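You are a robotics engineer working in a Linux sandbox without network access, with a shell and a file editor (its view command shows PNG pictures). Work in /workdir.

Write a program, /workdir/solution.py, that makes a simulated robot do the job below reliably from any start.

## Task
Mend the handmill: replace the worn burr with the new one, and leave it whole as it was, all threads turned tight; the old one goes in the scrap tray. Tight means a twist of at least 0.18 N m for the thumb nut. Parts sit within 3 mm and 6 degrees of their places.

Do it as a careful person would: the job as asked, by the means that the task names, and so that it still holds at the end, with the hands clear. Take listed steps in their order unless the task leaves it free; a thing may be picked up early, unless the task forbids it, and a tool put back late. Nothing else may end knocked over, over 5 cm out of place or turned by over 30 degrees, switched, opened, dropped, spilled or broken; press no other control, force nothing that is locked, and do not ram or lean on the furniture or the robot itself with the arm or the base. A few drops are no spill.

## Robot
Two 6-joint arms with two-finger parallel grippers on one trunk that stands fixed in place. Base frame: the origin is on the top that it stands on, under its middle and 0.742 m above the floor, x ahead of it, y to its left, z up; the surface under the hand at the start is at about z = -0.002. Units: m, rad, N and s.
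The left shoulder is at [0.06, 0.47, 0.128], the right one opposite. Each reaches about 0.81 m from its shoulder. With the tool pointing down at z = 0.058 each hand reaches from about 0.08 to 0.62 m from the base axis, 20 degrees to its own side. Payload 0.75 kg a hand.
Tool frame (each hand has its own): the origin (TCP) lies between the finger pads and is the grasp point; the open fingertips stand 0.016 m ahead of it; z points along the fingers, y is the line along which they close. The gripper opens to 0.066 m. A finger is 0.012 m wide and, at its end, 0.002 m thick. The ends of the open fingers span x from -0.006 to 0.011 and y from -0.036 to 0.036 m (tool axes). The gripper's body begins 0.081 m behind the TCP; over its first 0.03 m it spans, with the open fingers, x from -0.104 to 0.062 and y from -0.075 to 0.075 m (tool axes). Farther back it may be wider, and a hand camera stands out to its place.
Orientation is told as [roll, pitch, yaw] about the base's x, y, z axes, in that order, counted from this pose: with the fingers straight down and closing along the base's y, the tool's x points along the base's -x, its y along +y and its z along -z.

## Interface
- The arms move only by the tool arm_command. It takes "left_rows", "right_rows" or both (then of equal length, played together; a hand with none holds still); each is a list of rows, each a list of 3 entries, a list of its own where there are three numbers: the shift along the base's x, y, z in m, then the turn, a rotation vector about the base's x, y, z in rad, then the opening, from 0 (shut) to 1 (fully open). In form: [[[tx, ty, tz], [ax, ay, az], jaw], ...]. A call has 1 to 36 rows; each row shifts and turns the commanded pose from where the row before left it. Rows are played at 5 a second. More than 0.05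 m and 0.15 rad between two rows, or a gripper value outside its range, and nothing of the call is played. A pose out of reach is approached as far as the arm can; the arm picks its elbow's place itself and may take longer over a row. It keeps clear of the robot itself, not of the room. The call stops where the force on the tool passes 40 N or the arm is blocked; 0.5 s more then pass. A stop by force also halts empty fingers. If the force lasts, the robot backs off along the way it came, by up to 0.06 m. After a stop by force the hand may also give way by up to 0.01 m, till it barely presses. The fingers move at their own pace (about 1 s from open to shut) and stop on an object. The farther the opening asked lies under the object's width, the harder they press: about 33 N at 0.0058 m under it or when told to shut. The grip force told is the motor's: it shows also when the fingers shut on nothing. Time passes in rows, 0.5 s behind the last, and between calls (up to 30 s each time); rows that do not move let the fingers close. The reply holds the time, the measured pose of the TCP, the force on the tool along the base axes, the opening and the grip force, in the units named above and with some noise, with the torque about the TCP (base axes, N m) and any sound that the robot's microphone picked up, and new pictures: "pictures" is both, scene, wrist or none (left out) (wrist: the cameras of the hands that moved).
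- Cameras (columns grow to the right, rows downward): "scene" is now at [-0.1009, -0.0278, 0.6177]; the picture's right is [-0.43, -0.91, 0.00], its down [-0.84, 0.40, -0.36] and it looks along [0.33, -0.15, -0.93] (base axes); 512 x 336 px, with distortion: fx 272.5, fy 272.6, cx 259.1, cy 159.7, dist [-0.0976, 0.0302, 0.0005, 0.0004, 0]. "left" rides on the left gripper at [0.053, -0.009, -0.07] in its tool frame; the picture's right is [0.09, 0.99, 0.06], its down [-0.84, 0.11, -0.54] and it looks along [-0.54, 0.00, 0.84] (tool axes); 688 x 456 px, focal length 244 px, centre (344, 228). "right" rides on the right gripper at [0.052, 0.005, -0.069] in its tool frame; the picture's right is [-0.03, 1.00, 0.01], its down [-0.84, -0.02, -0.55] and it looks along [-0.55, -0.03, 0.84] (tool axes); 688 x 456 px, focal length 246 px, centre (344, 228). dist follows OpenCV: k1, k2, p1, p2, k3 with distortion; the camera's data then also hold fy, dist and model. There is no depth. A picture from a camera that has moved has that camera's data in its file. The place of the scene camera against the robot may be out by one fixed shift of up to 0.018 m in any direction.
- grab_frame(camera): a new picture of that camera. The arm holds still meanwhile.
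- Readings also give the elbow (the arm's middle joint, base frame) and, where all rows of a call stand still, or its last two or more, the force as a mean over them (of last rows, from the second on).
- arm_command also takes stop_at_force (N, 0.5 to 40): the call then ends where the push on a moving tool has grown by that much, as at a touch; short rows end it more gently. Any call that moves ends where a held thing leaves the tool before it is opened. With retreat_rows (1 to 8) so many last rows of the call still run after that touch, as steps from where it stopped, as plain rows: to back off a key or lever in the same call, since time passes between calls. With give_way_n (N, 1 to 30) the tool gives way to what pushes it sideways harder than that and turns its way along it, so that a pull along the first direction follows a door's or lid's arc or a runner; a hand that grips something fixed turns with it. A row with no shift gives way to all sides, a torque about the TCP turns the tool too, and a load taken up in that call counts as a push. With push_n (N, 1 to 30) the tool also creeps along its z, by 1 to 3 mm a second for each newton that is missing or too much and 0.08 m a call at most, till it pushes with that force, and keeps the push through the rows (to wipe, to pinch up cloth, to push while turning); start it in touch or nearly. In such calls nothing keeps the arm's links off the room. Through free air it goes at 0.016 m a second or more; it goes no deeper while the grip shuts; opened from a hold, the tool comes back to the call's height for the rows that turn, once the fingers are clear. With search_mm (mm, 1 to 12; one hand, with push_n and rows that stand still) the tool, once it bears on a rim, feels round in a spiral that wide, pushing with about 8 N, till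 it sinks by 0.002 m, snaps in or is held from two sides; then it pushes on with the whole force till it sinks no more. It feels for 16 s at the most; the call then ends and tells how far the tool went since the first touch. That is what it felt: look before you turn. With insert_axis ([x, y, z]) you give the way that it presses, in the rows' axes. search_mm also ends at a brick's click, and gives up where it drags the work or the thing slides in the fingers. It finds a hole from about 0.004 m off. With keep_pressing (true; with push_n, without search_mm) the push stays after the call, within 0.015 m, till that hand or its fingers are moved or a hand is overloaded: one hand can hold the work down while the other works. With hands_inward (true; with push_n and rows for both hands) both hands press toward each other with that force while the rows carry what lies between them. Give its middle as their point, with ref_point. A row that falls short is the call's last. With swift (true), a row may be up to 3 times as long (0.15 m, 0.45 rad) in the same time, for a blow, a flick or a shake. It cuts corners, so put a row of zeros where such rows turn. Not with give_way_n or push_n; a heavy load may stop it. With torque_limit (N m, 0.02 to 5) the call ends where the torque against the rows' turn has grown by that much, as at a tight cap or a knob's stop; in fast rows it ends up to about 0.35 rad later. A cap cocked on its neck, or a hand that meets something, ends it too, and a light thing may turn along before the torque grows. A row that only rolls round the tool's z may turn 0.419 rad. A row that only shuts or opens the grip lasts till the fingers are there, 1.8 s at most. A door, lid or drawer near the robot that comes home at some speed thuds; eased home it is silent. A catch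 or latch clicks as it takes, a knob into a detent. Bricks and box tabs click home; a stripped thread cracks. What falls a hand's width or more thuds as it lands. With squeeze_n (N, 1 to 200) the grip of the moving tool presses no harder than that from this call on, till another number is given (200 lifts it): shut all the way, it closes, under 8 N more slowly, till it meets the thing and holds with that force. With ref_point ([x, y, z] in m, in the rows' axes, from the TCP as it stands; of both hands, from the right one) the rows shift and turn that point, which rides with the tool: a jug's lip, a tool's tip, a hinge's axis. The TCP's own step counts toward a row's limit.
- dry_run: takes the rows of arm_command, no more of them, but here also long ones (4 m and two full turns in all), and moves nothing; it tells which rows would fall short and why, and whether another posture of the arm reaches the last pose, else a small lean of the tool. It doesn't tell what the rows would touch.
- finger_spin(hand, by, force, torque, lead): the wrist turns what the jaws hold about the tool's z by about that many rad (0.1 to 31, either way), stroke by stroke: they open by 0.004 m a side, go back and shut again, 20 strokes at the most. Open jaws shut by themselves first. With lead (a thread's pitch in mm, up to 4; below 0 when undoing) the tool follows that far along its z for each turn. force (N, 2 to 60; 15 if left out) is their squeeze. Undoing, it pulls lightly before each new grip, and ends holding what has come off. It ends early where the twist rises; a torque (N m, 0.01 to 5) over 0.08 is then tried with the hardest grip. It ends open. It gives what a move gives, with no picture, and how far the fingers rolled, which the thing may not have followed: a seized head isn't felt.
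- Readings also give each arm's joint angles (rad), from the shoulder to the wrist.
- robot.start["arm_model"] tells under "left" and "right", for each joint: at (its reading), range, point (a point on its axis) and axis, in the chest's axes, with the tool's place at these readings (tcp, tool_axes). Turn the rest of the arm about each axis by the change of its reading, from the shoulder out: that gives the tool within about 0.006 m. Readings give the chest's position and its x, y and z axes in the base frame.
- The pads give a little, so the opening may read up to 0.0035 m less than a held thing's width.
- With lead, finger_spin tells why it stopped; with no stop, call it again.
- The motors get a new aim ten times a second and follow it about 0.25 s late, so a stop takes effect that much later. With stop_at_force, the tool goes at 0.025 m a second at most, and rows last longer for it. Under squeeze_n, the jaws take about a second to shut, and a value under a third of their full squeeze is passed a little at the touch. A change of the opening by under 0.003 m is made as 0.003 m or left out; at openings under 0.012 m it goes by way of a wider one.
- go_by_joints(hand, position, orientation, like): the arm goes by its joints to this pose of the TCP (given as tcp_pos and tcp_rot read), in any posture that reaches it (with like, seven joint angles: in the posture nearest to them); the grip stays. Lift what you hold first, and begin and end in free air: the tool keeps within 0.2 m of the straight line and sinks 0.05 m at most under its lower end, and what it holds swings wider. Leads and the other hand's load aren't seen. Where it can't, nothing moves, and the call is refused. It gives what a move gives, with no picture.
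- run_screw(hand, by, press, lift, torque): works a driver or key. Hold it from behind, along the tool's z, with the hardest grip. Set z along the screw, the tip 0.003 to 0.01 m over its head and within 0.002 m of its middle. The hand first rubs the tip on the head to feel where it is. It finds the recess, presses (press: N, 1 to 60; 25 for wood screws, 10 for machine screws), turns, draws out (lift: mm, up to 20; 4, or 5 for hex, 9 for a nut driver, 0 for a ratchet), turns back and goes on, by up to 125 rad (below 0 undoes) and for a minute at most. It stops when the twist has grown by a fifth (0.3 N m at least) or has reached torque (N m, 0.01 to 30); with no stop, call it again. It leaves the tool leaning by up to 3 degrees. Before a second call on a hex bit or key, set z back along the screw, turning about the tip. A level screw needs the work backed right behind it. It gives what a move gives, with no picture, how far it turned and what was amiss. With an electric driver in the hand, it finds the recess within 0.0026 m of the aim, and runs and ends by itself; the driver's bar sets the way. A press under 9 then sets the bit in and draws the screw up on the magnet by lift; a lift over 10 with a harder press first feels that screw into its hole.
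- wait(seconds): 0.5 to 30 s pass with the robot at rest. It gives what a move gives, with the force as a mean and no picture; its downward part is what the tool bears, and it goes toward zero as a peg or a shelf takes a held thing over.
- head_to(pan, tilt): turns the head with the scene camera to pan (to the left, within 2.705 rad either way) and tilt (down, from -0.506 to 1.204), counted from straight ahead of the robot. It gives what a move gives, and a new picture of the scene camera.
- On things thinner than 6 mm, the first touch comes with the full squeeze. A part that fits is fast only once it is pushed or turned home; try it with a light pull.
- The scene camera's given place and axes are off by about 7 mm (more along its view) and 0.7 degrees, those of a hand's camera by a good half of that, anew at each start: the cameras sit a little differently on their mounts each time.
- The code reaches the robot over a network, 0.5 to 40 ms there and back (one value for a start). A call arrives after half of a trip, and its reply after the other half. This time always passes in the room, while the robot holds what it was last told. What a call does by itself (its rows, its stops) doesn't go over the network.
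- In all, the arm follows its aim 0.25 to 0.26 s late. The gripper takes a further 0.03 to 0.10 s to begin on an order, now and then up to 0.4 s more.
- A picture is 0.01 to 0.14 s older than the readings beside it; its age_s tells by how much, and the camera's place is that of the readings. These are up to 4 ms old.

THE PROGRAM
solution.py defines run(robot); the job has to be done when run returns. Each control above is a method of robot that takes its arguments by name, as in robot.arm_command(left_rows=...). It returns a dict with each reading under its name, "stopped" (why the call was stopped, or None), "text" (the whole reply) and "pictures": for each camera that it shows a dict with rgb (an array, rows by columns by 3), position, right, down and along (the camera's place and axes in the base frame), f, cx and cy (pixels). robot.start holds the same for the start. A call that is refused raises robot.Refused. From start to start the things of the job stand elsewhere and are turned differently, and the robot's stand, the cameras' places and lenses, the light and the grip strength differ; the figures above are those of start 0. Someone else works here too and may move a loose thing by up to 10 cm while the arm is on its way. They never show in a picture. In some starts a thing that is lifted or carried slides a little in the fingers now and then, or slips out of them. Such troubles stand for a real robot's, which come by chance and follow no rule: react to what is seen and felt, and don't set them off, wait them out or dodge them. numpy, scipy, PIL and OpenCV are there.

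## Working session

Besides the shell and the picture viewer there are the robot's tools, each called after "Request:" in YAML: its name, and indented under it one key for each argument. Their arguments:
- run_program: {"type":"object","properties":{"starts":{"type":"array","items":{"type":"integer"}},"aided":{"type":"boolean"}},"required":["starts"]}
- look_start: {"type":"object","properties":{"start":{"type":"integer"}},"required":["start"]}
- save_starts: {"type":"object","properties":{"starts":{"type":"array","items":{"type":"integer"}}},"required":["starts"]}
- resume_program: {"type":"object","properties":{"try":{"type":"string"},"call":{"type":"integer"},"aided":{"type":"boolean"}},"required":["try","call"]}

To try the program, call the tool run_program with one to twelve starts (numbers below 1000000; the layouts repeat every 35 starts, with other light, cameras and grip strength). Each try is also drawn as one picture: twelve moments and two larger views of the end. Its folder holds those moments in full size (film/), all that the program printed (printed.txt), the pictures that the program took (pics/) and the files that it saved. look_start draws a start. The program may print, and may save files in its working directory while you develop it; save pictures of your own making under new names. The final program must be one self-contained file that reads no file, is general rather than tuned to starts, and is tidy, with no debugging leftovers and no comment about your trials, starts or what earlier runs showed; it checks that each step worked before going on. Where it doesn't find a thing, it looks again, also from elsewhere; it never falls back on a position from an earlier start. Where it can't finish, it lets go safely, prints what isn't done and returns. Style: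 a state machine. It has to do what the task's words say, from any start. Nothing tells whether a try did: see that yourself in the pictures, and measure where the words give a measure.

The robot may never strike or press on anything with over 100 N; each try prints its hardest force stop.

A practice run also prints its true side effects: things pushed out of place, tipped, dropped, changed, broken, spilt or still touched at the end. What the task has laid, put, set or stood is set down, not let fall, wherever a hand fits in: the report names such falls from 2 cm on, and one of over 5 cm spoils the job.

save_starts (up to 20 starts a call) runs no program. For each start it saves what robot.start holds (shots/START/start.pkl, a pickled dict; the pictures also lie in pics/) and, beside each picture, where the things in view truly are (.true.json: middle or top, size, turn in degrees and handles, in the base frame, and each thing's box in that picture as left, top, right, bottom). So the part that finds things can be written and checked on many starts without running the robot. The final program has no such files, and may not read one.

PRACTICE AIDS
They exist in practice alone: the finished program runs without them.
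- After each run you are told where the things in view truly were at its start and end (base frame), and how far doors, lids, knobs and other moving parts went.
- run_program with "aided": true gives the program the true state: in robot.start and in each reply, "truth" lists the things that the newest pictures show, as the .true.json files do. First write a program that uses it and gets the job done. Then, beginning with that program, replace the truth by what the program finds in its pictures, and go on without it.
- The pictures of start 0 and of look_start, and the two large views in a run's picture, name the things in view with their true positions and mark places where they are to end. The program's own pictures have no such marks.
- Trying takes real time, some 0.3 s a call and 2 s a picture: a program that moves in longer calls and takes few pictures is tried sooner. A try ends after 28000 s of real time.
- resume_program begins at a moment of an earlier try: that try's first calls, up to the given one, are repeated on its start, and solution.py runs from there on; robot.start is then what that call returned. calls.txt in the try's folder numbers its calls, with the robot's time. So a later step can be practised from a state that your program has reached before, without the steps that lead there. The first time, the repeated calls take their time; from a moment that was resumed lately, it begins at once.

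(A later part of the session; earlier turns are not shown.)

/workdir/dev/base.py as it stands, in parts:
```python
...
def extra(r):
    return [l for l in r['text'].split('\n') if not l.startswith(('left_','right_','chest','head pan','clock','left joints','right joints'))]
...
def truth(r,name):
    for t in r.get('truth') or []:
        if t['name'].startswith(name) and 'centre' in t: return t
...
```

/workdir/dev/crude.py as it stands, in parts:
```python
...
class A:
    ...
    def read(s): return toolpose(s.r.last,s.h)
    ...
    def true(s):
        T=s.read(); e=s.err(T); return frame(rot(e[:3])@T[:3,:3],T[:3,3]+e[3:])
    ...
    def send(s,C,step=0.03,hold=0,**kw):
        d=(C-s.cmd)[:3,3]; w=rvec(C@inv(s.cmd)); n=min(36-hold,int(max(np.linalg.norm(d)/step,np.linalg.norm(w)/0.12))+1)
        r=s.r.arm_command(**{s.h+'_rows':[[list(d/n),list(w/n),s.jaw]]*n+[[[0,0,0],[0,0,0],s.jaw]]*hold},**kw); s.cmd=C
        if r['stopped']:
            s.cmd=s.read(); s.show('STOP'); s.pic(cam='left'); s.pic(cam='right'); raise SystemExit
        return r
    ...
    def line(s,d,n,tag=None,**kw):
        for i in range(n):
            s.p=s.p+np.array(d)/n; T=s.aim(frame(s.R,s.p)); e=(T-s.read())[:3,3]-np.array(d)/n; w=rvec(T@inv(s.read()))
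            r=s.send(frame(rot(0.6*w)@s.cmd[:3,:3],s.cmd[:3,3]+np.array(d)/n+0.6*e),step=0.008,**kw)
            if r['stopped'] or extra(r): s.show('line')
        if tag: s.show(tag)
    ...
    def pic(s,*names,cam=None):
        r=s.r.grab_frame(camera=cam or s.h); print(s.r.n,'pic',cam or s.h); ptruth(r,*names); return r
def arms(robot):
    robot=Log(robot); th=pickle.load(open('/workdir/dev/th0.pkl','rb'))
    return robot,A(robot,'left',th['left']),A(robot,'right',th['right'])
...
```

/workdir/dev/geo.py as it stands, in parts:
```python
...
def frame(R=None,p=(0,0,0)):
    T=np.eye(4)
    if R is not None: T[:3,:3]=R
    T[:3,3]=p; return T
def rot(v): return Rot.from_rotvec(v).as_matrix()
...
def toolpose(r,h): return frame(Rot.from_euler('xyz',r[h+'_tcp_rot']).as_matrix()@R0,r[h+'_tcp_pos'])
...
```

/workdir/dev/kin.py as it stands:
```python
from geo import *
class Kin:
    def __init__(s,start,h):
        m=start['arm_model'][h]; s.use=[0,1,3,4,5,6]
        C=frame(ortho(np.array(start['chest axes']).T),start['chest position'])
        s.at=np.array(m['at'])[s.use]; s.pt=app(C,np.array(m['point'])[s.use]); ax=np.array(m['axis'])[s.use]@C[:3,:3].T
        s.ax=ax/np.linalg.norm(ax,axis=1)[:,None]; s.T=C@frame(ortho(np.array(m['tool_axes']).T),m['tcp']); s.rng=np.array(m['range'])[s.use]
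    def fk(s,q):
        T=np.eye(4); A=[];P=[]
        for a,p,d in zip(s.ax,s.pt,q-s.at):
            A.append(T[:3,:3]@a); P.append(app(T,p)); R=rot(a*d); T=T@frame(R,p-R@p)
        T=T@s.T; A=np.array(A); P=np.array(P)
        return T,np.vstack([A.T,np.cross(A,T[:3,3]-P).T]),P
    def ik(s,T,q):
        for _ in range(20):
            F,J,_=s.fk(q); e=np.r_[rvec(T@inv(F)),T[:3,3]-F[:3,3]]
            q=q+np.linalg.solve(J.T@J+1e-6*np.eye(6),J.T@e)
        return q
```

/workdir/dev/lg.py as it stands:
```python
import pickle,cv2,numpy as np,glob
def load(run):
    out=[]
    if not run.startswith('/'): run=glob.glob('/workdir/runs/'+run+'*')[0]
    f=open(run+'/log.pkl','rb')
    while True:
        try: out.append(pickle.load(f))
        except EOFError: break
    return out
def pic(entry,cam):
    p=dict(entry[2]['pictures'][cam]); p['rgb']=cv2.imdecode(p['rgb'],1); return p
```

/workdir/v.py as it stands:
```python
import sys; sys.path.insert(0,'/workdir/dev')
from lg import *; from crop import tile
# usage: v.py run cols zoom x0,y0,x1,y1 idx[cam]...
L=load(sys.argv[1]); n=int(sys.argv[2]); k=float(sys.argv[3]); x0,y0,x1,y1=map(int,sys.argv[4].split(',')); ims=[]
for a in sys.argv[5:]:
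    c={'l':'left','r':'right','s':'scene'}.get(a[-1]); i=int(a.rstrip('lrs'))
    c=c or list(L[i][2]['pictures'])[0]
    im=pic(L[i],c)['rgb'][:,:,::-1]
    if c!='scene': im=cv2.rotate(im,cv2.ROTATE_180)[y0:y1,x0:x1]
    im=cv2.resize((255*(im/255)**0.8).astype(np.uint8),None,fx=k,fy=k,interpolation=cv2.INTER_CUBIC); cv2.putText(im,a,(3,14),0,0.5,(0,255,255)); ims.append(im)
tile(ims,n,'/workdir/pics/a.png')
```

View /workdir/pics/a.png

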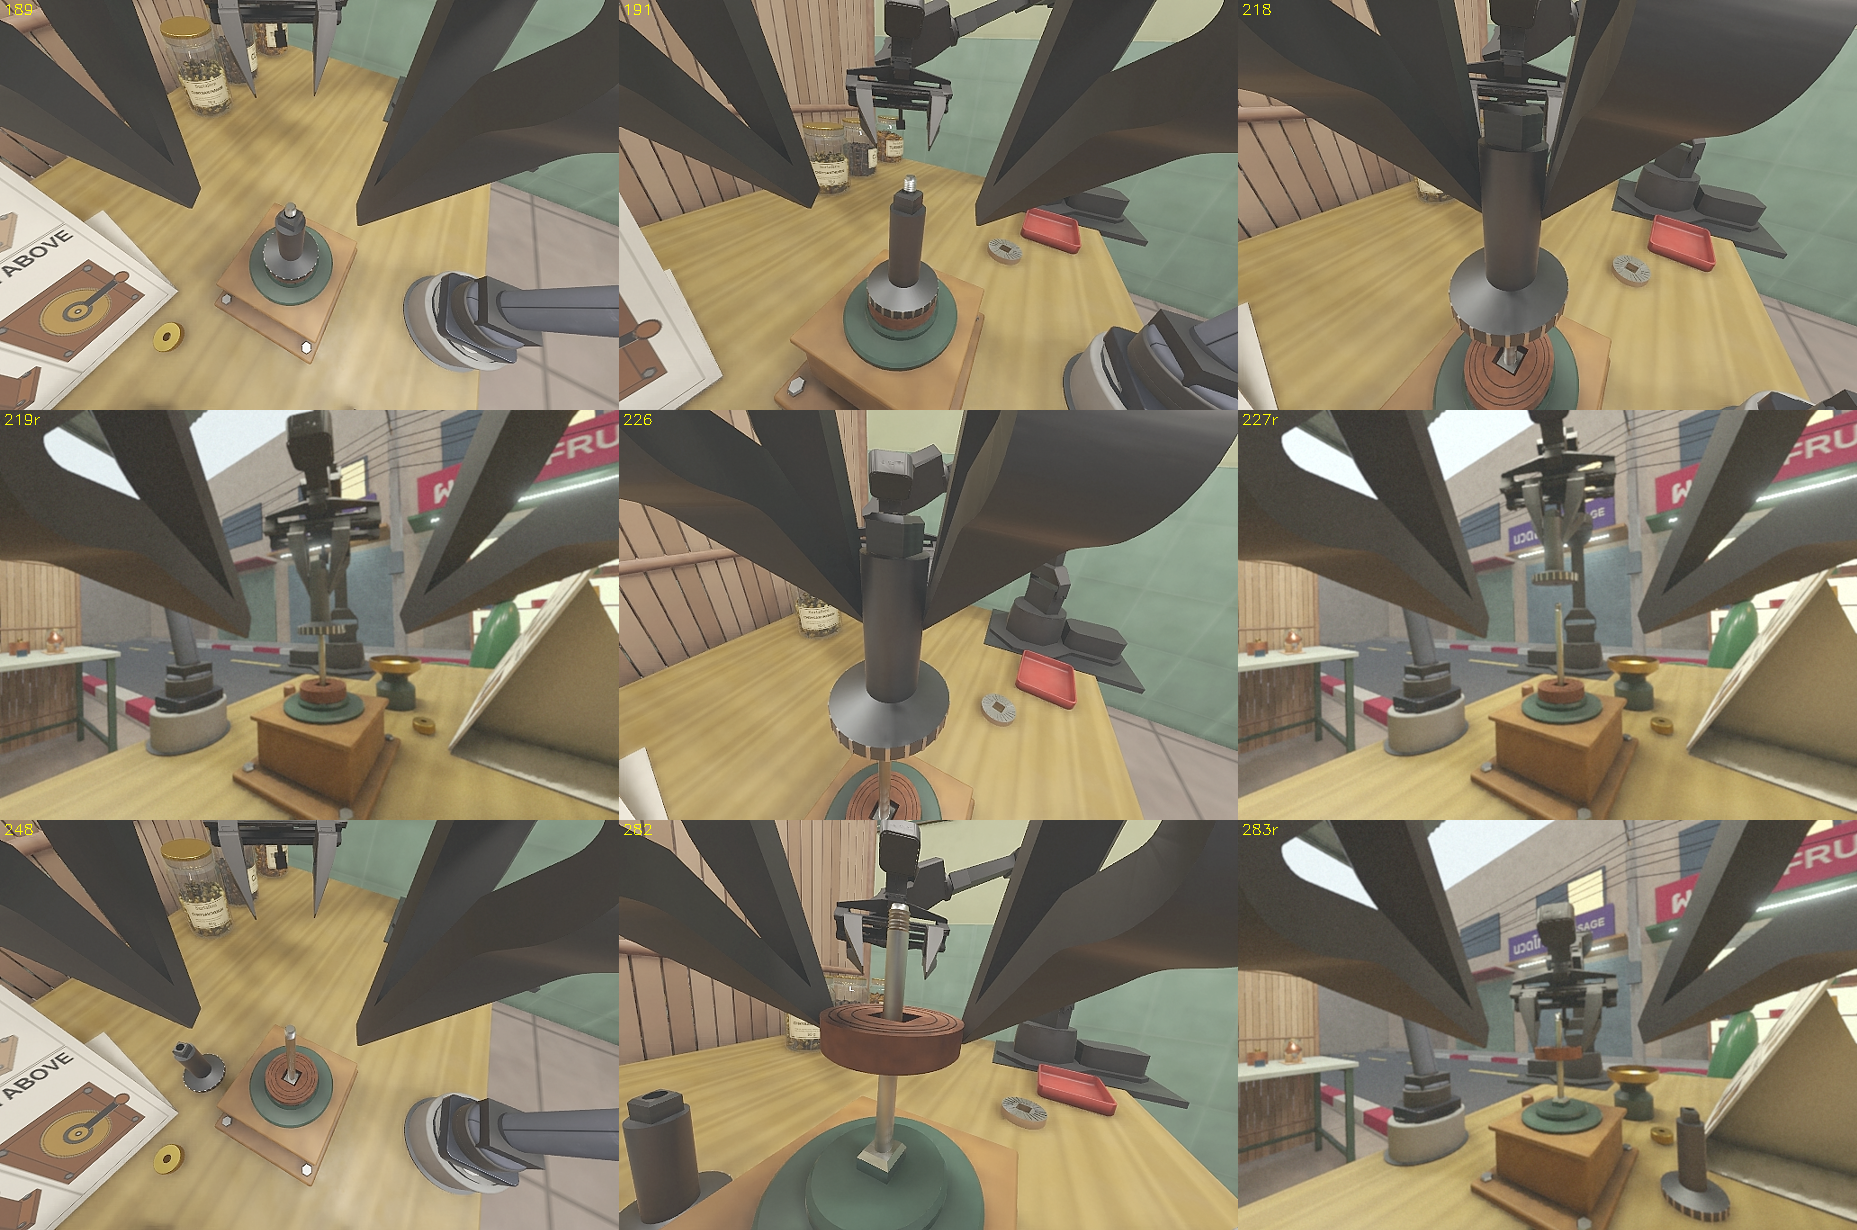

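```bash
cd /workdir && python3 -c "
import sys; sys.path.insert(0,'dev')
from lg import *; from base import truth
L=load('010')
for i in range(216,229):
    t=truth(L[i][2],'runner'); print(i,L[i][0],t and (t['centre'],t['yaw'],t['tilt']))
for t in L[226][2]['truth']: print(t)
"; sed -n '55,70p;112,120p;166,177p;288,293p' runs/010*/calls.txt | cut -c1-150; head -30 truth_all.txt | cut -c1-250
```

```text
216 arm_command ([0.205, 0.031, 0.178], -94.0, 0)
217 arm_command ([0.206, 0.031, 0.188], -94.0, 0)
218 grab_frame ([0.206, 0.031, 0.188], -94.0, 0)
219 grab_frame ([0.206, 0.031, 0.188], -94.0, 0)
220 arm_command ([0.206, 0.031, 0.198], -94.0, 0)
221 arm_command ([0.206, 0.03, 0.209], -94.0, 1)
222 arm_command ([0.206, 0.03, 0.218], -94.0, 1)
223 arm_command ([0.206, 0.029, 0.229], -94.0, 1)
224 arm_command ([0.204, 0.029, 0.238], -94.0, 1)
225 arm_command ([0.203, 0.03, 0.246], -94.0, 1)
226 grab_frame ([0.203, 0.03, 0.246], -94.0, 1)
227 grab_frame ([0.203, 0.03, 0.246], -94.0, 1)
228 wait ([0.203, 0.03, 0.247], -94.0, 1)
{'name': 'new burr', 'centre': [0.119, -0.178, 0.005], 'size': [0.054, 0.054, 0.013], 'yaw': -20.0, 'tilt': 0, 'foot_top_z': [-0.002, 0.011]}
{'name': 'runner with its shaft', 'centre': [0.203, 0.03, 0.246], 'size': [0.054, 0.054, 0.084], 'yaw': -94.0, 'tilt': 1, 'foot_top_z': [0.203, 0.289]}
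{'name': 'brass hopper', 'centre': [0.251, 0.239, 0.04], 'size': [0.091, 0.091, 0.084], 'yaw': -66.0, 'tilt': 0, 'foot_top_z': [-0.002, 0.082]}
{'name': 'crank', 'centre': [0.091, 0.18, 0.021], 'size': [0.109, 0.029, 0.044], 'yaw': -103.0, 'tilt': 0, 'foot_top_z': [-0.002, 0.043]}
{'name': 'thumb nut', 'centre': [0.301, 0.151, 0.006], 'size': [0.029, 0.029, 0.015], 'yaw': 109.0, 'tilt': 0, 'foot_top_z': [-0.002, 0.014]}
{'name': 'worn burr', 'centre': [0.205, 0.031, 0.081], 'size': [0.054, 0.054, 0.013], 'yaw': -94.0, 'tilt': 0, 'foot_top_z': [0.075, 0.087]}
{'name': 'scrap tray', 'top': [0.039, -0.295, 0.002], 'size': [0.108, 0.092], 'yaw': -98.0}
{'name': 'sealed herb jar', 'centre': [0.525, -0.231, 0.072], 'size': [0.092, 0.092, 0.146], 'yaw': -132.0, 'tilt': 0, 'foot_top_z': [-0.002, 0.145]}
{'name': 'scrap tray', 'centre': [0.039, -0.295, 0.009], 'size': [0.114, 0.098, 0.021], 'yaw': -98.0, 'tilt': 0, 'foot_top_z': [-0.002, 0.019]}
{'name': 'sealed herb jar', 'centre': [0.537, -0.362, 0.072], 'size': [0.092, 0.092, 0.146], 'yaw': -65.0, 'tilt': 0, 'foot_top_z': [-0.002, 0.145]}
{'name': 'leaflet', 'centre': [0.471, 0.281, 0.127], 'size': [0.408, 0.187, 0.258], 'yaw': -105.0, 'tilt': 0, 'foot_top_z': [-0.002, 0.256]}
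55 85.9 s arm_command
56 86.7 s arm_command
57 88.0 s arm_command
58 91.3 s arm_command
59 92.0 s arm_command
60 92.0 s grab_frame
61 92.8 s arm_command
62 93.7 s arm_command
63 93.7 s grab_frame
64 95.6 s arm_command
65 95.6 s grab_frame
66 97.4 s arm_command
67 99.3 s arm_command
68 100.0 s arm_command
69 100.7 s arm_command
70 101.4 s arm_command
112 154.7 s wait
113 154.7 s grab_frame
114 156.8 s arm_command
115 158.5 s arm_command
116 159.2 s arm_command
117 160.0 s arm_command
118 160.7 s arm_command
119 160.7 s grab_frame
120 161.4 s arm_command
166 200.7 s arm_command
167 201.6 s arm_command
168 201.6 s grab_frame
169 201.7 s grab_frame
170 222.2 s wait
171 222.2 s grab_frame
172 224.3 s arm_command
173 226.2 s arm_command
174 227.0 s arm_command
175 227.7 s arm_command
176 227.7 s grab_frame
177 228.4 s arm_command
288 339.8 s arm_command
289 340.7 s arm_command
290 340.7 s grab_frame
291 340.7 s grab_frame
292 342.7 s arm_command
293 344.4 s arm_command
== 0 [-0.44, 1.201] [0.3006, 0.4697, 0.3525] [0.2705, -0.2299, 0.3569]
   new burr     [0.119, -0.178, 0.005] [0.054, 0.054, 0.013] -20.0 0 [-0.002, 0.011]
   runner with  [0.205, 0.031, 0.129] [0.054, 0.054, 0.084] -94.0 0 [0.087, 0.171]
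   brass hopper [0.205, 0.031, 0.11] [0.091, 0.091, 0.084] -94.0 0 [0.068, 0.152]
   crank        [0.203, -0.01, 0.18] [0.109, 0.029, 0.044] -94.0 4 [0.154, 0.206]
   thumb nut    [0.205, 0.031, 0.181] [0.029, 0.029, 0.015] -42.0 0 [0.173, 0.189]
   leaflet      [0.471, 0.281, 0.127] [0.408, 0.187, 0.258] -105.0 0 [-0.002, 0.256]
   scrap tray   [0.039, -0.295, 0.009] [0.114, 0.098, 0.021] -98.0 0 [-0.002, 0.019]
== 1 [-0.187, 1.143] [0.2994, 0.4707, 0.3243] [0.3291, -0.3535, 0.3309]
   new burr     [0.355, -0.324, 0.004] [0.053, 0.053, 0.012] -52.0 0 [-0.002, 0.01]
   runner with  [0.149, 0.002, 0.125] [0.053, 0.053, 0.082] -83.0 0 [0.084, 0.166]
   brass hopper [0.149, 0.002, 0.106] [0.088, 0.088, 0.082] -83.0 0 [0.065, 0.147]
   crank        [0.154, -0.036, 0.176] [0.106, 0.028, 0.043] -83.0 0 [0.155, 0.198]
   thumb nut    [0.149, 0.002, 0.174] [0.028, 0.028, 0.015] -83.0 0 [0.167, 0.182]
   leaflet      [0.347, 0.38, 0.124] [0.401, 0.184, 0.253] -72.0 0 [-0.002, 0.251]
   scrap tray   [0.248, -0.15, 0.008] [0.119, 0.093, 0.021] 95.0 0 [-0.002, 0.018]
== 2 [-0.271, 1.201] [0.3003, 0.4712, 0.3235] [0.2533, -0.1385, 0.3284]
   new burr     [0.135, -0.15, 0.003] [0.052, 0.052, 0.012] -140.0 0 [-0.003, 0.009]
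   runner with  [0.122, 0.082, 0.124] [0.052, 0.052, 0.081] -91.0 0 [0.083, 0.164]
   brass hopper [0.122, 0.082, 0.105] [0.088, 0.088, 0.081] -91.0 0 [0.064, 0.146]
   crank        [0.121, 0.042, 0.174] [0.105, 0.028, 0.043] -91.0 2 [0.15, 0.197]
   thumb nut    [0.122, 0.082, 0.174] [0.028, 0.028, 0.015] 164.0 0 [0.166, 0.181]
   leaflet      [0.419, 0.331, 0.136] [0.439, 0.201, 0.277] -102.0 0 [-0.003, 0.274]
   scrap tray   [0.01, -0.249, 0.007] [0.111, 0.1, 0.021] -86.0 0 [-0.003, 0.018]
== 3 [-0.424, 1.201] [0.2999, 0.4708, 0.324] [0.2948, -0.195, 0.3301]
   new burr     [0.22, -0.175, 0.005] [0.052, 0.052, 0.012] 123.0 0 [-0.001, 0.011]
   runner with  [0.172, 0.054, 0.125] [0.052, 0.052, 0.081] -85.0 0 [0.084, 0.166]
   brass hopper [0.172, 0.054, 0.106] [0.088, 0.088, 0.081] -85.0 0 [0.066, 0.147]
   crank        [0.175, 0.016, 0.176] [0.105, 0.028, 0.043] -85.0 0 [0.155, 0.198]
   thumb nut    [0.172, 0.054, 0.174] [0.028, 0.028, 0.015] -85.0 0 [0.167, 0.182]
```

```bash
cd /workdir && python3 v.py 010 3 0.9 0,0,688,456 65 81 86 113 129 134 168 176 186 
```

```text
(no output)
```

View /workdir/pics/a.png

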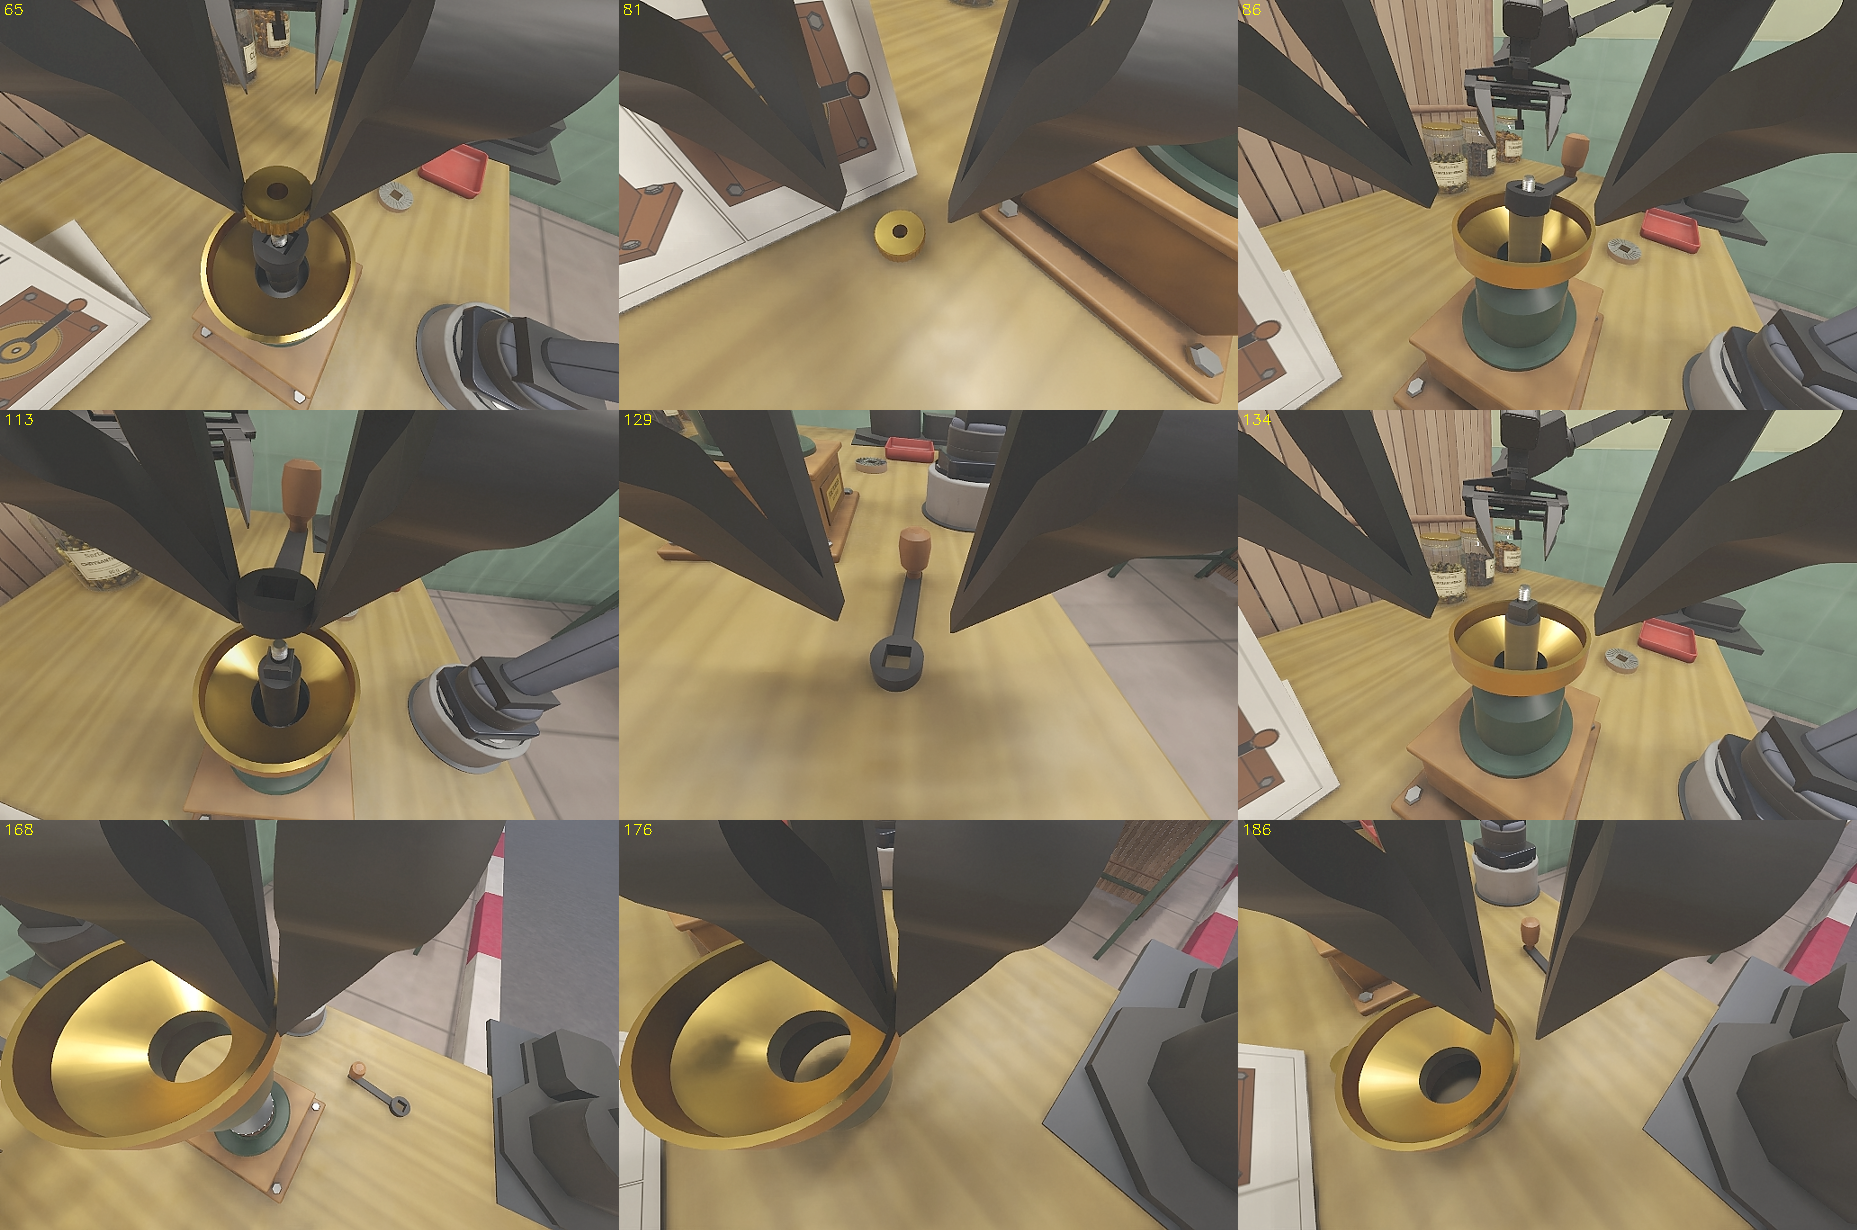

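```bash
cd /workdir && cat > solution.py <<'EOF'
import sys; sys.path.insert(0,'/workdir/dev')
from crude import *
def run(robot):
    robot,L,R=arms(robot)
    t=robot.start['clock']
    name,ztop,depth={95:('thumb',0.192,0.012),154:('crank',0.205,0.04),222:('brass',0.135,0.035)}.get(int(t),('runner',0.229,0.03) if t<300 else ('worn',0.105,0.034))
    T=L.true(); L.R=T[:3,:3]; L.p=T[:3,3]; L.jaw=0
    L.pic(name); R.pic()
    def c(): return np.array(truth(robot.last,name)['centre'])
    def sh(tag):
        t=truth(robot.last,name); r=robot.last
        print(robot.n,tag,np.round((c()-[.205,.031,0])*1e3),t['yaw'],t['tilt'],'p',np.round(L.true()[:3,3]*1e3,1),'m-c',np.round((L.read()-L.cmd)[:3,3]*1e3,1),r['left_ft_force'],r['left_finger_gap'],extra(r) or '')
    L.line([0,0,0],2)
    for off in ([0,0],[0.002,0],[0,0.0035],[-0.005,0]):
        L.line([0,0,ztop-c()[2]],4)
        for i in range(3): L.line(np.r_[np.add([.205,.031],off),ztop]-c(),2)
        sh('off %s'%off)
        for k in range(6):
            L.send(frame(None,[0,0,-depth/6])@L.cmd,step=0.002); sh('  dn')
        L.pic(); R.pic()
EOF
```

```text
(no output)
```

Request:
resume_program:
  try: "010_start0"
  call: 228
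  aided: true

```text
start 0: the program ran to its end; ended at 348 s after 76 calls; force stops 0; side effects: quern runner is still touched; picture: runs/012_start0/film.png
truly, at the start (base frame, m): new burr middle [0.119, -0.178, 0.005], turned -20.0 degrees; runner with its shaft middle [0.205, 0.031, 0.129], turned -94.0 degrees; brass hopper middle [0.205, 0.031, 0.11], turned -94.0 degrees; crank middle [0.203, -0.01, 0.18], turned -94.0 degrees; thumb nut middle [0.205, 0.031, 0.181], turned -42.0 degrees; scrap tray top [0.039, -0.295, 0.002], turned -98.0 degrees; leaflet middle [0.471, 0.281, 0.127], turned -105.0 degrees; sealed herb jar middle [0.525, -0.231, 0.072], turned -132.0 degrees; sealed herb jar middle [0.537, -0.362, 0.072], turned -65.0 degrees; scrap tray middle [0.039, -0.295, 0.009], turned -98.0 degrees
truly, at the end (base frame, m): new burr middle [0.119, -0.178, 0.005], turned -20.0 degrees; runner with its shaft middle [0.201, 0.03, 0.223], turned -94.0 degrees; brass hopper middle [0.251, 0.239, 0.04], turned -66.0 degrees; crank middle [0.091, 0.18, 0.021], turned -103.0 degrees; thumb nut middle [0.301, 0.151, 0.006], turned 109.0 degrees; worn burr middle [0.205, 0.031, 0.081], turned -94.0 degrees; scrap tray top [0.039, -0.295, 0.002], turned -98.0 degrees; sealed herb jar middle [0.525, -0.231, 0.072], turned -132.0 degrees; scrap tray middle [0.039, -0.295, 0.009], turned -98.0 degrees; sealed herb jar middle [0.537, -0.362, 0.072], turned -65.0 degrees; leaflet middle [0.471, 0.281, 0.127], turned -105.0 degrees
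4  1.6 16.8] [0.7, -2.8, 5.0] 0.0211 
19   dn [  4.  -4. 223.] -94.0 1 p [208.1  27.1 240.2] m-c [ 3.7  0.9 21.9] [1.0, -2.4, 7.2] 0.0211 
20   dn [  4.  -5. 223.] -94.0 2 p [208.4  26.5 239.9] m-c [ 4.   0.3 26.7] [0.6, -0.6, 9.1] 0.0211 
21 pic left
22 pic right
32 off [0.002, 0] [  4.   2. 230.] -94.0 0 p [208.4  32.9 247.4] m-c [ 0.3 -1.7  4.4] [1.5, -5.3, -2.0] 0.0211 
33   dn [  4.   2. 227.] -94.0 0 p [208.4  33.3 244.1] m-c [ 0.3 -1.3  6.1] [2.7, -5.8, -0.1] 0.0211 
34   dn [  4.   3. 223.] -94.0 0 p [208.5  33.5 240.1] m-c [ 0.4 -1.1  7.1] [1.7, -5.9, -0.3] 0.0211 
35   dn [  4.   3. 223.] -94.0 1 p [208.5  34.4 240.2] m-c [ 0.4 -0.3 12.2] [1.5, -3.5, 2.4] 0.0211 
36   dn [  4.   3. 223.] -94.0 2 p [208.3  34.9 240.1] m-c [ 0.2  0.2 17.2] [0.6, -1.9, 4.9] 0.0211 
37   dn [  4.   3. 223.] -94.0 2 p [208.5  34.8 240.1] m-c [ 0.4  0.1 22.2] [0.8, -0.8, 8.2] 0.0211 
38   dn [  4.   3. 223.] -94.0 2 p [208.6  34.8 240. ] m-c [ 0.5  0.1 27.2] [0.2, 0.5, 10.9] 0.0211 
39 pic left
40 pic right
50 off [0, 0.0035] [ -1.   5. 230.] -94.0 2 p [203.6  36.1 246.9] m-c [ 1.1 -0.4  4.8] [0.2, -5.0, -1.9] 0.0211 
51   dn [ -1.   5. 226.] -94.0 2 p [204.2  35.6 243.3] m-c [ 1.7 -1.   6.2] [1.9, -5.0, -1.3] 0.0211 
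52   dn [ -1.   5. 223.] -94.0 1 p [203.9  36.5 240.2] m-c [ 1.4 -0.1  8.1] [2.3, -5.6, 0.3] 0.0211 
53   dn [ -1.   5. 223.] -94.0 1 p [204.1  36.  240. ] m-c [ 1.6 -0.6 13. ] [0.9, -3.9, 2.9] 0.0211 
54   dn [ -1.   5. 223.] -94.0 1 p [203.9  36.6 240. ] m-c [ 1.4  0.  18. ] [-0.4, -1.6, 5.3] 0.0211 
55   dn [ -1.   5. 223.] -94.0 1 p [204.   36.6 239.9] m-c [ 1.5  0.  22.9] [0.8, -0.9, 7.3] 0.0211 
56   dn [ -1.   5. 223.] -94.0 2 p [203.9  36.9 239.8] m-c [ 1.4  0.3 27.9] [-1.2, 1.1, 10.2] 0.0211 
57 pic left
58 pic right
68 off [-0.005, 0] [ -5.   1. 224.] -94.0 2 p [199.8  31.7 241.1] m-c [4.3 0.4 8.9] [1.7, -3.8, -1.3] 0.0211 
69   dn [ -5.   1. 223.] -94.0 1 p [199.6  32.2 240.1] m-c [ 4.1  0.9 12.9] [1.6, -3.3, 3.3] 0.0211 
70   dn [ -5.   1. 223.] -94.0 1 p [199.5  32.5 240.1] m-c [ 4.   1.2 17.9] [0.8, -2.0, 6.7] 0.0211 
71   dn [ -5.   1. 223.] -94.0 0 p [199.5  32.4 239.9] m-c [ 4.   1.1 22.8] [-0.1, -0.7, 8.6] 0.0211 
72   dn [ -5.   1. 223.] -94.0 0 p [199.4  32.4 239.9] m-c [ 3.9  1.1 27.8] [0.1, 1.1, 10.6] 0.0211 
73   dn [ -5.   0. 223.] -94.0 1 p [199.8  31.5 239.8] m-c [ 4.3  0.2 32.7] [-0.2, 2.6, 13.7] 0.0211 
74   dn [ -4.  -1. 223.] -94.0 3 p [199.9  30.6 239.4] m-c [ 4.4 -0.7 37.4] [0.1, 1.2, 17.4] 0.0211 
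75 pic left
76 pic right
```

```bash
cd /workdir && head -12 runs/012*/printed.txt
```

```text
1 pic left
    T runner [0.203, 0.03, 0.247] -94.0 1 [0.204, 0.29]
2 pic right
14 off [0, 0] [  2.   0. 233.] -94.0 1 p [206.6  31.1 250.6] m-c [2.2 5.  7.2] [-0.8, 3.6, -5.3] 0.0211 
15   dn [  3.  -3. 235.] -94.0 1 p [207.5  28.5 252.6] m-c [ 3.1  2.4 14.2] [0.8, -1.5, -1.6] 0.0211 
16   dn [  3.  -3. 230.] -94.0 1 p [207.7  28.4 247.7] m-c [ 3.3  2.3 14.4] [1.0, -1.4, -1.5] 0.0211 
17   dn [  3.  -3. 225.] -94.0 1 p [207.4  28.3 242.2] m-c [ 3.   2.2 13.9] [0.7, -2.3, -0.3] 0.0211 
18   dn [  3.  -4. 223.] -94.0 1 p [207.8  27.8 240.1] m-c [ 3.4  1.6 16.8] [0.7, -2.8, 5.0] 0.0211 
19   dn [  4.  -4. 223.] -94.0 1 p [208.1  27.1 240.2] m-c [ 3.7  0.9 21.9] [1.0, -2.4, 7.2] 0.0211 
20   dn [  4.  -5. 223.] -94.0 2 p [208.4  26.5 239.9] m-c [ 4.   0.3 26.7] [0.6, -0.6, 9.1] 0.0211 
21 pic left
22 pic right
```

```bash
cd /workdir && cat runs/011_start0/solution.py; ls dev; cat > dev/sys2.py <<'EOF'
import sys; sys.path.insert(0,'/workdir/dev')
from kin import *; from lg import *
L=load(sys.argv[1]); h=sys.argv[2]
st=pickle.load(open('/workdir/shots/0/start.pkl','rb')) if 'arm_model' not in L[0][2] else L[0][2]
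K=Kin(st,h); C=toolpose(L[0][2],h); qp=None; qcp=None
for i,(n,kw,r) in enumerate(L):
    if h+'_rows' in kw:
        for d,w,j in kw[h+'_rows']: C=frame(rot(w)@C[:3,:3],C[:3,3]+d)
    if h+'_tcp_pos' not in r: continue
    q0=np.array(r[h+'_joint angles'])[K.use]; q=K.ik(toolpose(r,h),q0); qc=K.ik(C,q0)
    if qp is not None and int(sys.argv[3])<=i<=int(sys.argv[4]): print(i,len(kw.get(h+'_rows',[])),'dc',' '.join('%6.1f'%x for x in (qc-qcp)[:5]*1e3),'| dq',' '.join('%6.1f'%x for x in (q-qp)[:5]*1e3),'| c-q',' '.join('%6.1f'%x for x in (qc-q)*1e3))
    qp=q; qcp=qc
EOF
python3 dev/sys2.py 011_start0 left 1 42
```

```text
import sys; sys.path.insert(0,'/workdir/dev')
from crude import *
def run(robot):
    robot,L,R=arms(robot)
    L.K=Kin(robot.start,'left'); R.K=Kin(robot.start,'right')
    L.go([0.15,0.25,0.35],orient(-1.25))
    R.go([0.3,-0.1,0.33],orient(1.0,0.6)); R.go([0.33,-0.02,0.26],orient(1.0,0.6))
    for A in (R,L):
        if A is L:
            R.go([0.3,-0.3,0.33],orient(0.6,0.2)); L.go([0.17,0.06,0.26],orient(-1.3))
        q0=A.K.ik(A.cmd,A.q()); qm0=A.K.ik(A.read(),A.q()); rows=[]
        for d in list(range(0,-31,-5))+list(range(-27,16,3))+list(range(12,-31,-3)):
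            A.send(A.K.fk(q0+d*1e-3)[0],step=0.0015); qm=A.K.ik(A.read(),A.q()); rows.append(np.r_[d,(qm-q0)*1e3])
        np.save(A.h,rows)
__pycache__
an1.py
ba0.py
base.py
crude.py
e2.py
e3.py
fing0.py
g0.pkl
geo.py
kin.py
lg.py
mill0.py
th0.pkl
v004.pkl
1 11 dc 1202.3  -20.7   19.3   -2.5  -25.2 | dq 1203.6  -25.8   27.5   -1.1  -24.8 | c-q   -1.3    5.1   -8.2   -1.5   -0.4  -11.9
2 0 dc   -0.0    0.0    0.0   -0.0   -0.0 | dq    3.5    1.8   -1.5   -2.2   -0.3 | c-q   -4.8    3.3   -6.7    0.7   -0.2  -11.6
3 0 dc    0.0    0.0    0.0    0.0    0.0 | dq    0.0    0.0    0.0    0.0    0.0 | c-q   -4.8    3.3   -6.7    0.7   -0.2  -11.6
4 0 dc    0.0    0.0    0.0    0.0    0.0 | dq    0.0    0.0    0.0    0.0    0.0 | c-q   -4.8    3.3   -6.7    0.7   -0.2  -11.6
5 0 dc    0.0    0.0    0.0    0.0    0.0 | dq    0.0    0.0    0.0    0.0    0.0 | c-q   -4.8    3.3   -6.7    0.7   -0.2  -11.6
6 0 dc    0.0    0.0    0.0    0.0    0.0 | dq    0.0    0.0    0.0    0.0    0.0 | c-q   -4.8    3.3   -6.7    0.7   -0.2  -11.6
7 0 dc    0.0    0.0    0.0    0.0    0.0 | dq    0.0    0.0    0.0    0.0    0.0 | c-q   -4.8    3.3   -6.7    0.7   -0.2  -11.6
8 0 dc    0.0    0.0    0.0    0.0    0.0 | dq    0.0    0.0    0.0    0.0    0.0 | c-q   -4.8    3.3   -6.7    0.7   -0.2  -11.6
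9 0 dc    0.0    0.0    0.0    0.0    0.0 | dq    0.0    0.0    0.0    0.0    0.0 | c-q   -4.8    3.3   -6.7    0.7   -0.2  -11.6
10 0 dc    0.0    0.0    0.0    0.0    0.0 | dq    0.0    0.0    0.0    0.0    0.0 | c-q   -4.8    3.3   -6.7    0.7   -0.2  -11.6
11 0 dc    0.0    0.0    0.0    0.0    0.0 | dq    0.0    0.0    0.0    0.0    0.0 | c-q   -4.8    3.3   -6.7    0.7   -0.2  -11.6
12 0 dc    0.0    0.0    0.0    0.0    0.0 | dq    0.0    0.0    0.0    0.0    0.0 | c-q   -4.8    3.3   -6.7    0.7   -0.2  -11.6
13 0 dc    0.0    0.0    0.0    0.0    0.0 | dq    0.0    0.0    0.0    0.0    0.0 | c-q   -4.8    3.3   -6.7    0.7   -0.2  -11.6
14 0 dc    0.0    0.0    0.0    0.0    0.0 | dq    0.0    0.0    0.0    0.0    0.0 | c-q   -4.8    3.3   -6.7    0.7   -0.2  -11.6
15 0 dc    0.0    0.0    0.0    0.0    0.0 | dq    0.0    0.0    0.0    0.0    0.0 | c-q   -4.8    3.3   -6.7    0.7   -0.2  -11.6
16 0 dc    0.0    0.0    0.0    0.0    0.0 | dq    0.0    0.0    0.0    0.0    0.0 | c-q   -4.8    3.3   -6.7    0.7   -0.2  -11.6
17 0 dc    0.0    0.0    0.0    0.0    0.0 | dq    0.0    0.0    0.0    0.0    0.0 | c-q   -4.8    3.3   -6.7    0.7   -0.2  -11.6
18 0 dc    0.0    0.0    0.0    0.0    0.0 | dq    0.0    0.0    0.0    0.0    0.0 | c-q   -4.8    3.3   -6.7    0.7   -0.2  -11.6
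19 0 dc    0.0    0.0    0.0    0.0    0.0 | dq    0.0    0.0    0.0    0.0    0.0 | c-q   -4.8    3.3   -6.7    0.7   -0.2  -11.6
20 0 dc    0.0    0.0    0.0    0.0    0.0 | dq    0.0    0.0    0.0    0.0    0.0 | c-q   -4.8    3.3   -6.7    0.7   -0.2  -11.6
21 0 dc    0.0    0.0    0.0    0.0    0.0 | dq    0.0    0.0    0.0    0.0    0.0 | c-q   -4.8    3.3   -6.7    0.7   -0.2  -11.6
22 0 dc    0.0    0.0    0.0    0.0    0.0 | dq    0.0    0.0    0.0    0.0    0.0 | c-q   -4.8    3.3   -6.7    0.7   -0.2  -11.6
23 0 dc    0.0    0.0    0.0    0.0    0.0 | dq    0.0    0.0    0.0    0.0    0.0 | c-q   -4.8    3.3   -6.7    0.7   -0.2  -11.6
24 0 dc    0.0    0.0    0.0    0.0    0.0 | dq    0.0    0.0    0.0    0.0    0.0 | c-q   -4.8    3.3   -6.7    0.7   -0.2  -11.6
25 0 dc    0.0    0.0    0.0    0.0    0.0 | dq    0.0    0.0    0.0    0.0    0.0 | c-q   -4.8    3.3   -6.7    0.7   -0.2  -11.6
26 0 dc    0.0    0.0    0.0    0.0    0.0 | dq    0.0    0.0    0.0    0.0    0.0 | c-q   -4.8    3.3   -6.7    0.7   -0.2  -11.6
27 0 dc    0.0    0.0    0.0    0.0    0.0 | dq    0.0    0.0    0.0    0.0    0.0 | c-q   -4.8    3.3   -6.7    0.7   -0.2  -11.6
28 0 dc    0.0    0.0    0.0    0.0    0.0 | dq    0.0    0.0    0.0    0.0    0.0 | c-q   -4.8    3.3   -6.7    0.7   -0.2  -11.6
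29 0 dc    0.0    0.0    0.0    0.0    0.0 | dq    0.0    0.0    0.0    0.0    0.0 | c-q   -4.8    3.3   -6.7    0.7   -0.2  -11.6
30 0 dc    0.0    0.0    0.0    0.0    0.0 | dq    0.0    0.0    0.0    0.0    0.0 | c-q   -4.8    3.3   -6.7    0.7   -0.2  -11.6
31 0 dc    0.0    0.0    0.0    0.0    0.0 | dq    0.0    0.0    0.0    0.0    0.0 | c-q   -4.8    3.3   -6.7    0.7   -0.2  -11.6
32 0 dc    0.0    0.0    0.0    0.0    0.0 | dq    0.0    0.0    0.0    0.0    0.0 | c-q   -4.8    3.3   -6.7    0.7   -0.2  -11.6
33 0 dc    0.0    0.0    0.0    0.0    0.0 | dq    0.0    0.0    0.0    0.0    0.0 | c-q   -4.8    3.3   -6.7    0.7   -0.2  -11.6
34 0 dc    0.0    0.0    0.0    0.0    0.0 | dq    0.0    0.0    0.0    0.0    0.0 | c-q   -4.8    3.3   -6.7    0.7   -0.2  -11.6
35 0 dc    0.0    0.0    0.0    0.0    0.0 | dq    0.0    0.0    0.0    0.0    0.0 | c-q   -4.8    3.3   -6.7    0.7   -0.2  -11.6
36 0 dc    0.0    0.0    0.0    0.0    0.0 | dq    0.0    0.0    0.0    0.0    0.0 | c-q   -4.8    3.3   -6.7    0.7   -0.2  -11.6
37 0 dc    0.0    0.0    0.0    0.0    0.0 | dq    0.0    0.0    0.0    0.0    0.0 | c-q   -4.8    3.3   -6.7    0.7   -0.2  -11.6
38 0 dc    0.0    0.0    0.0    0.0    0.0 | dq   -0.0    0.1   -0.5   -0.0    0.3 | c-q   -4.8    3.1   -6.2    0.7   -0.5  -11.6
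39 0 dc    0.0    0.0    0.0    0.0    0.0 | dq    0.0    0.0    0.0    0.0    0.0 | c-q   -4.8    3.1   -6.2    0.7   -0.5  -11.6
40 0 dc    0.0    0.0    0.0    0.0    0.0 | dq    0.0    0.0    0.0    0.0    0.0 | c-q   -4.8    3.1   -6.2    0.7   -0.5  -11.6
41 0 dc    0.0    0.0    0.0    0.0    0.0 | dq    0.0    0.0    0.0    0.0    0.0 | c-q   -4.8    3.1   -6.2    0.7   -0.5  -11.6
42 8 dc  115.4  562.7 -339.6    0.0 -223.7 | dq  109.3  562.0 -328.4    0.4 -224.3 | c-q    1.3    3.9  -17.5    0.3    0.1   -2.0
```

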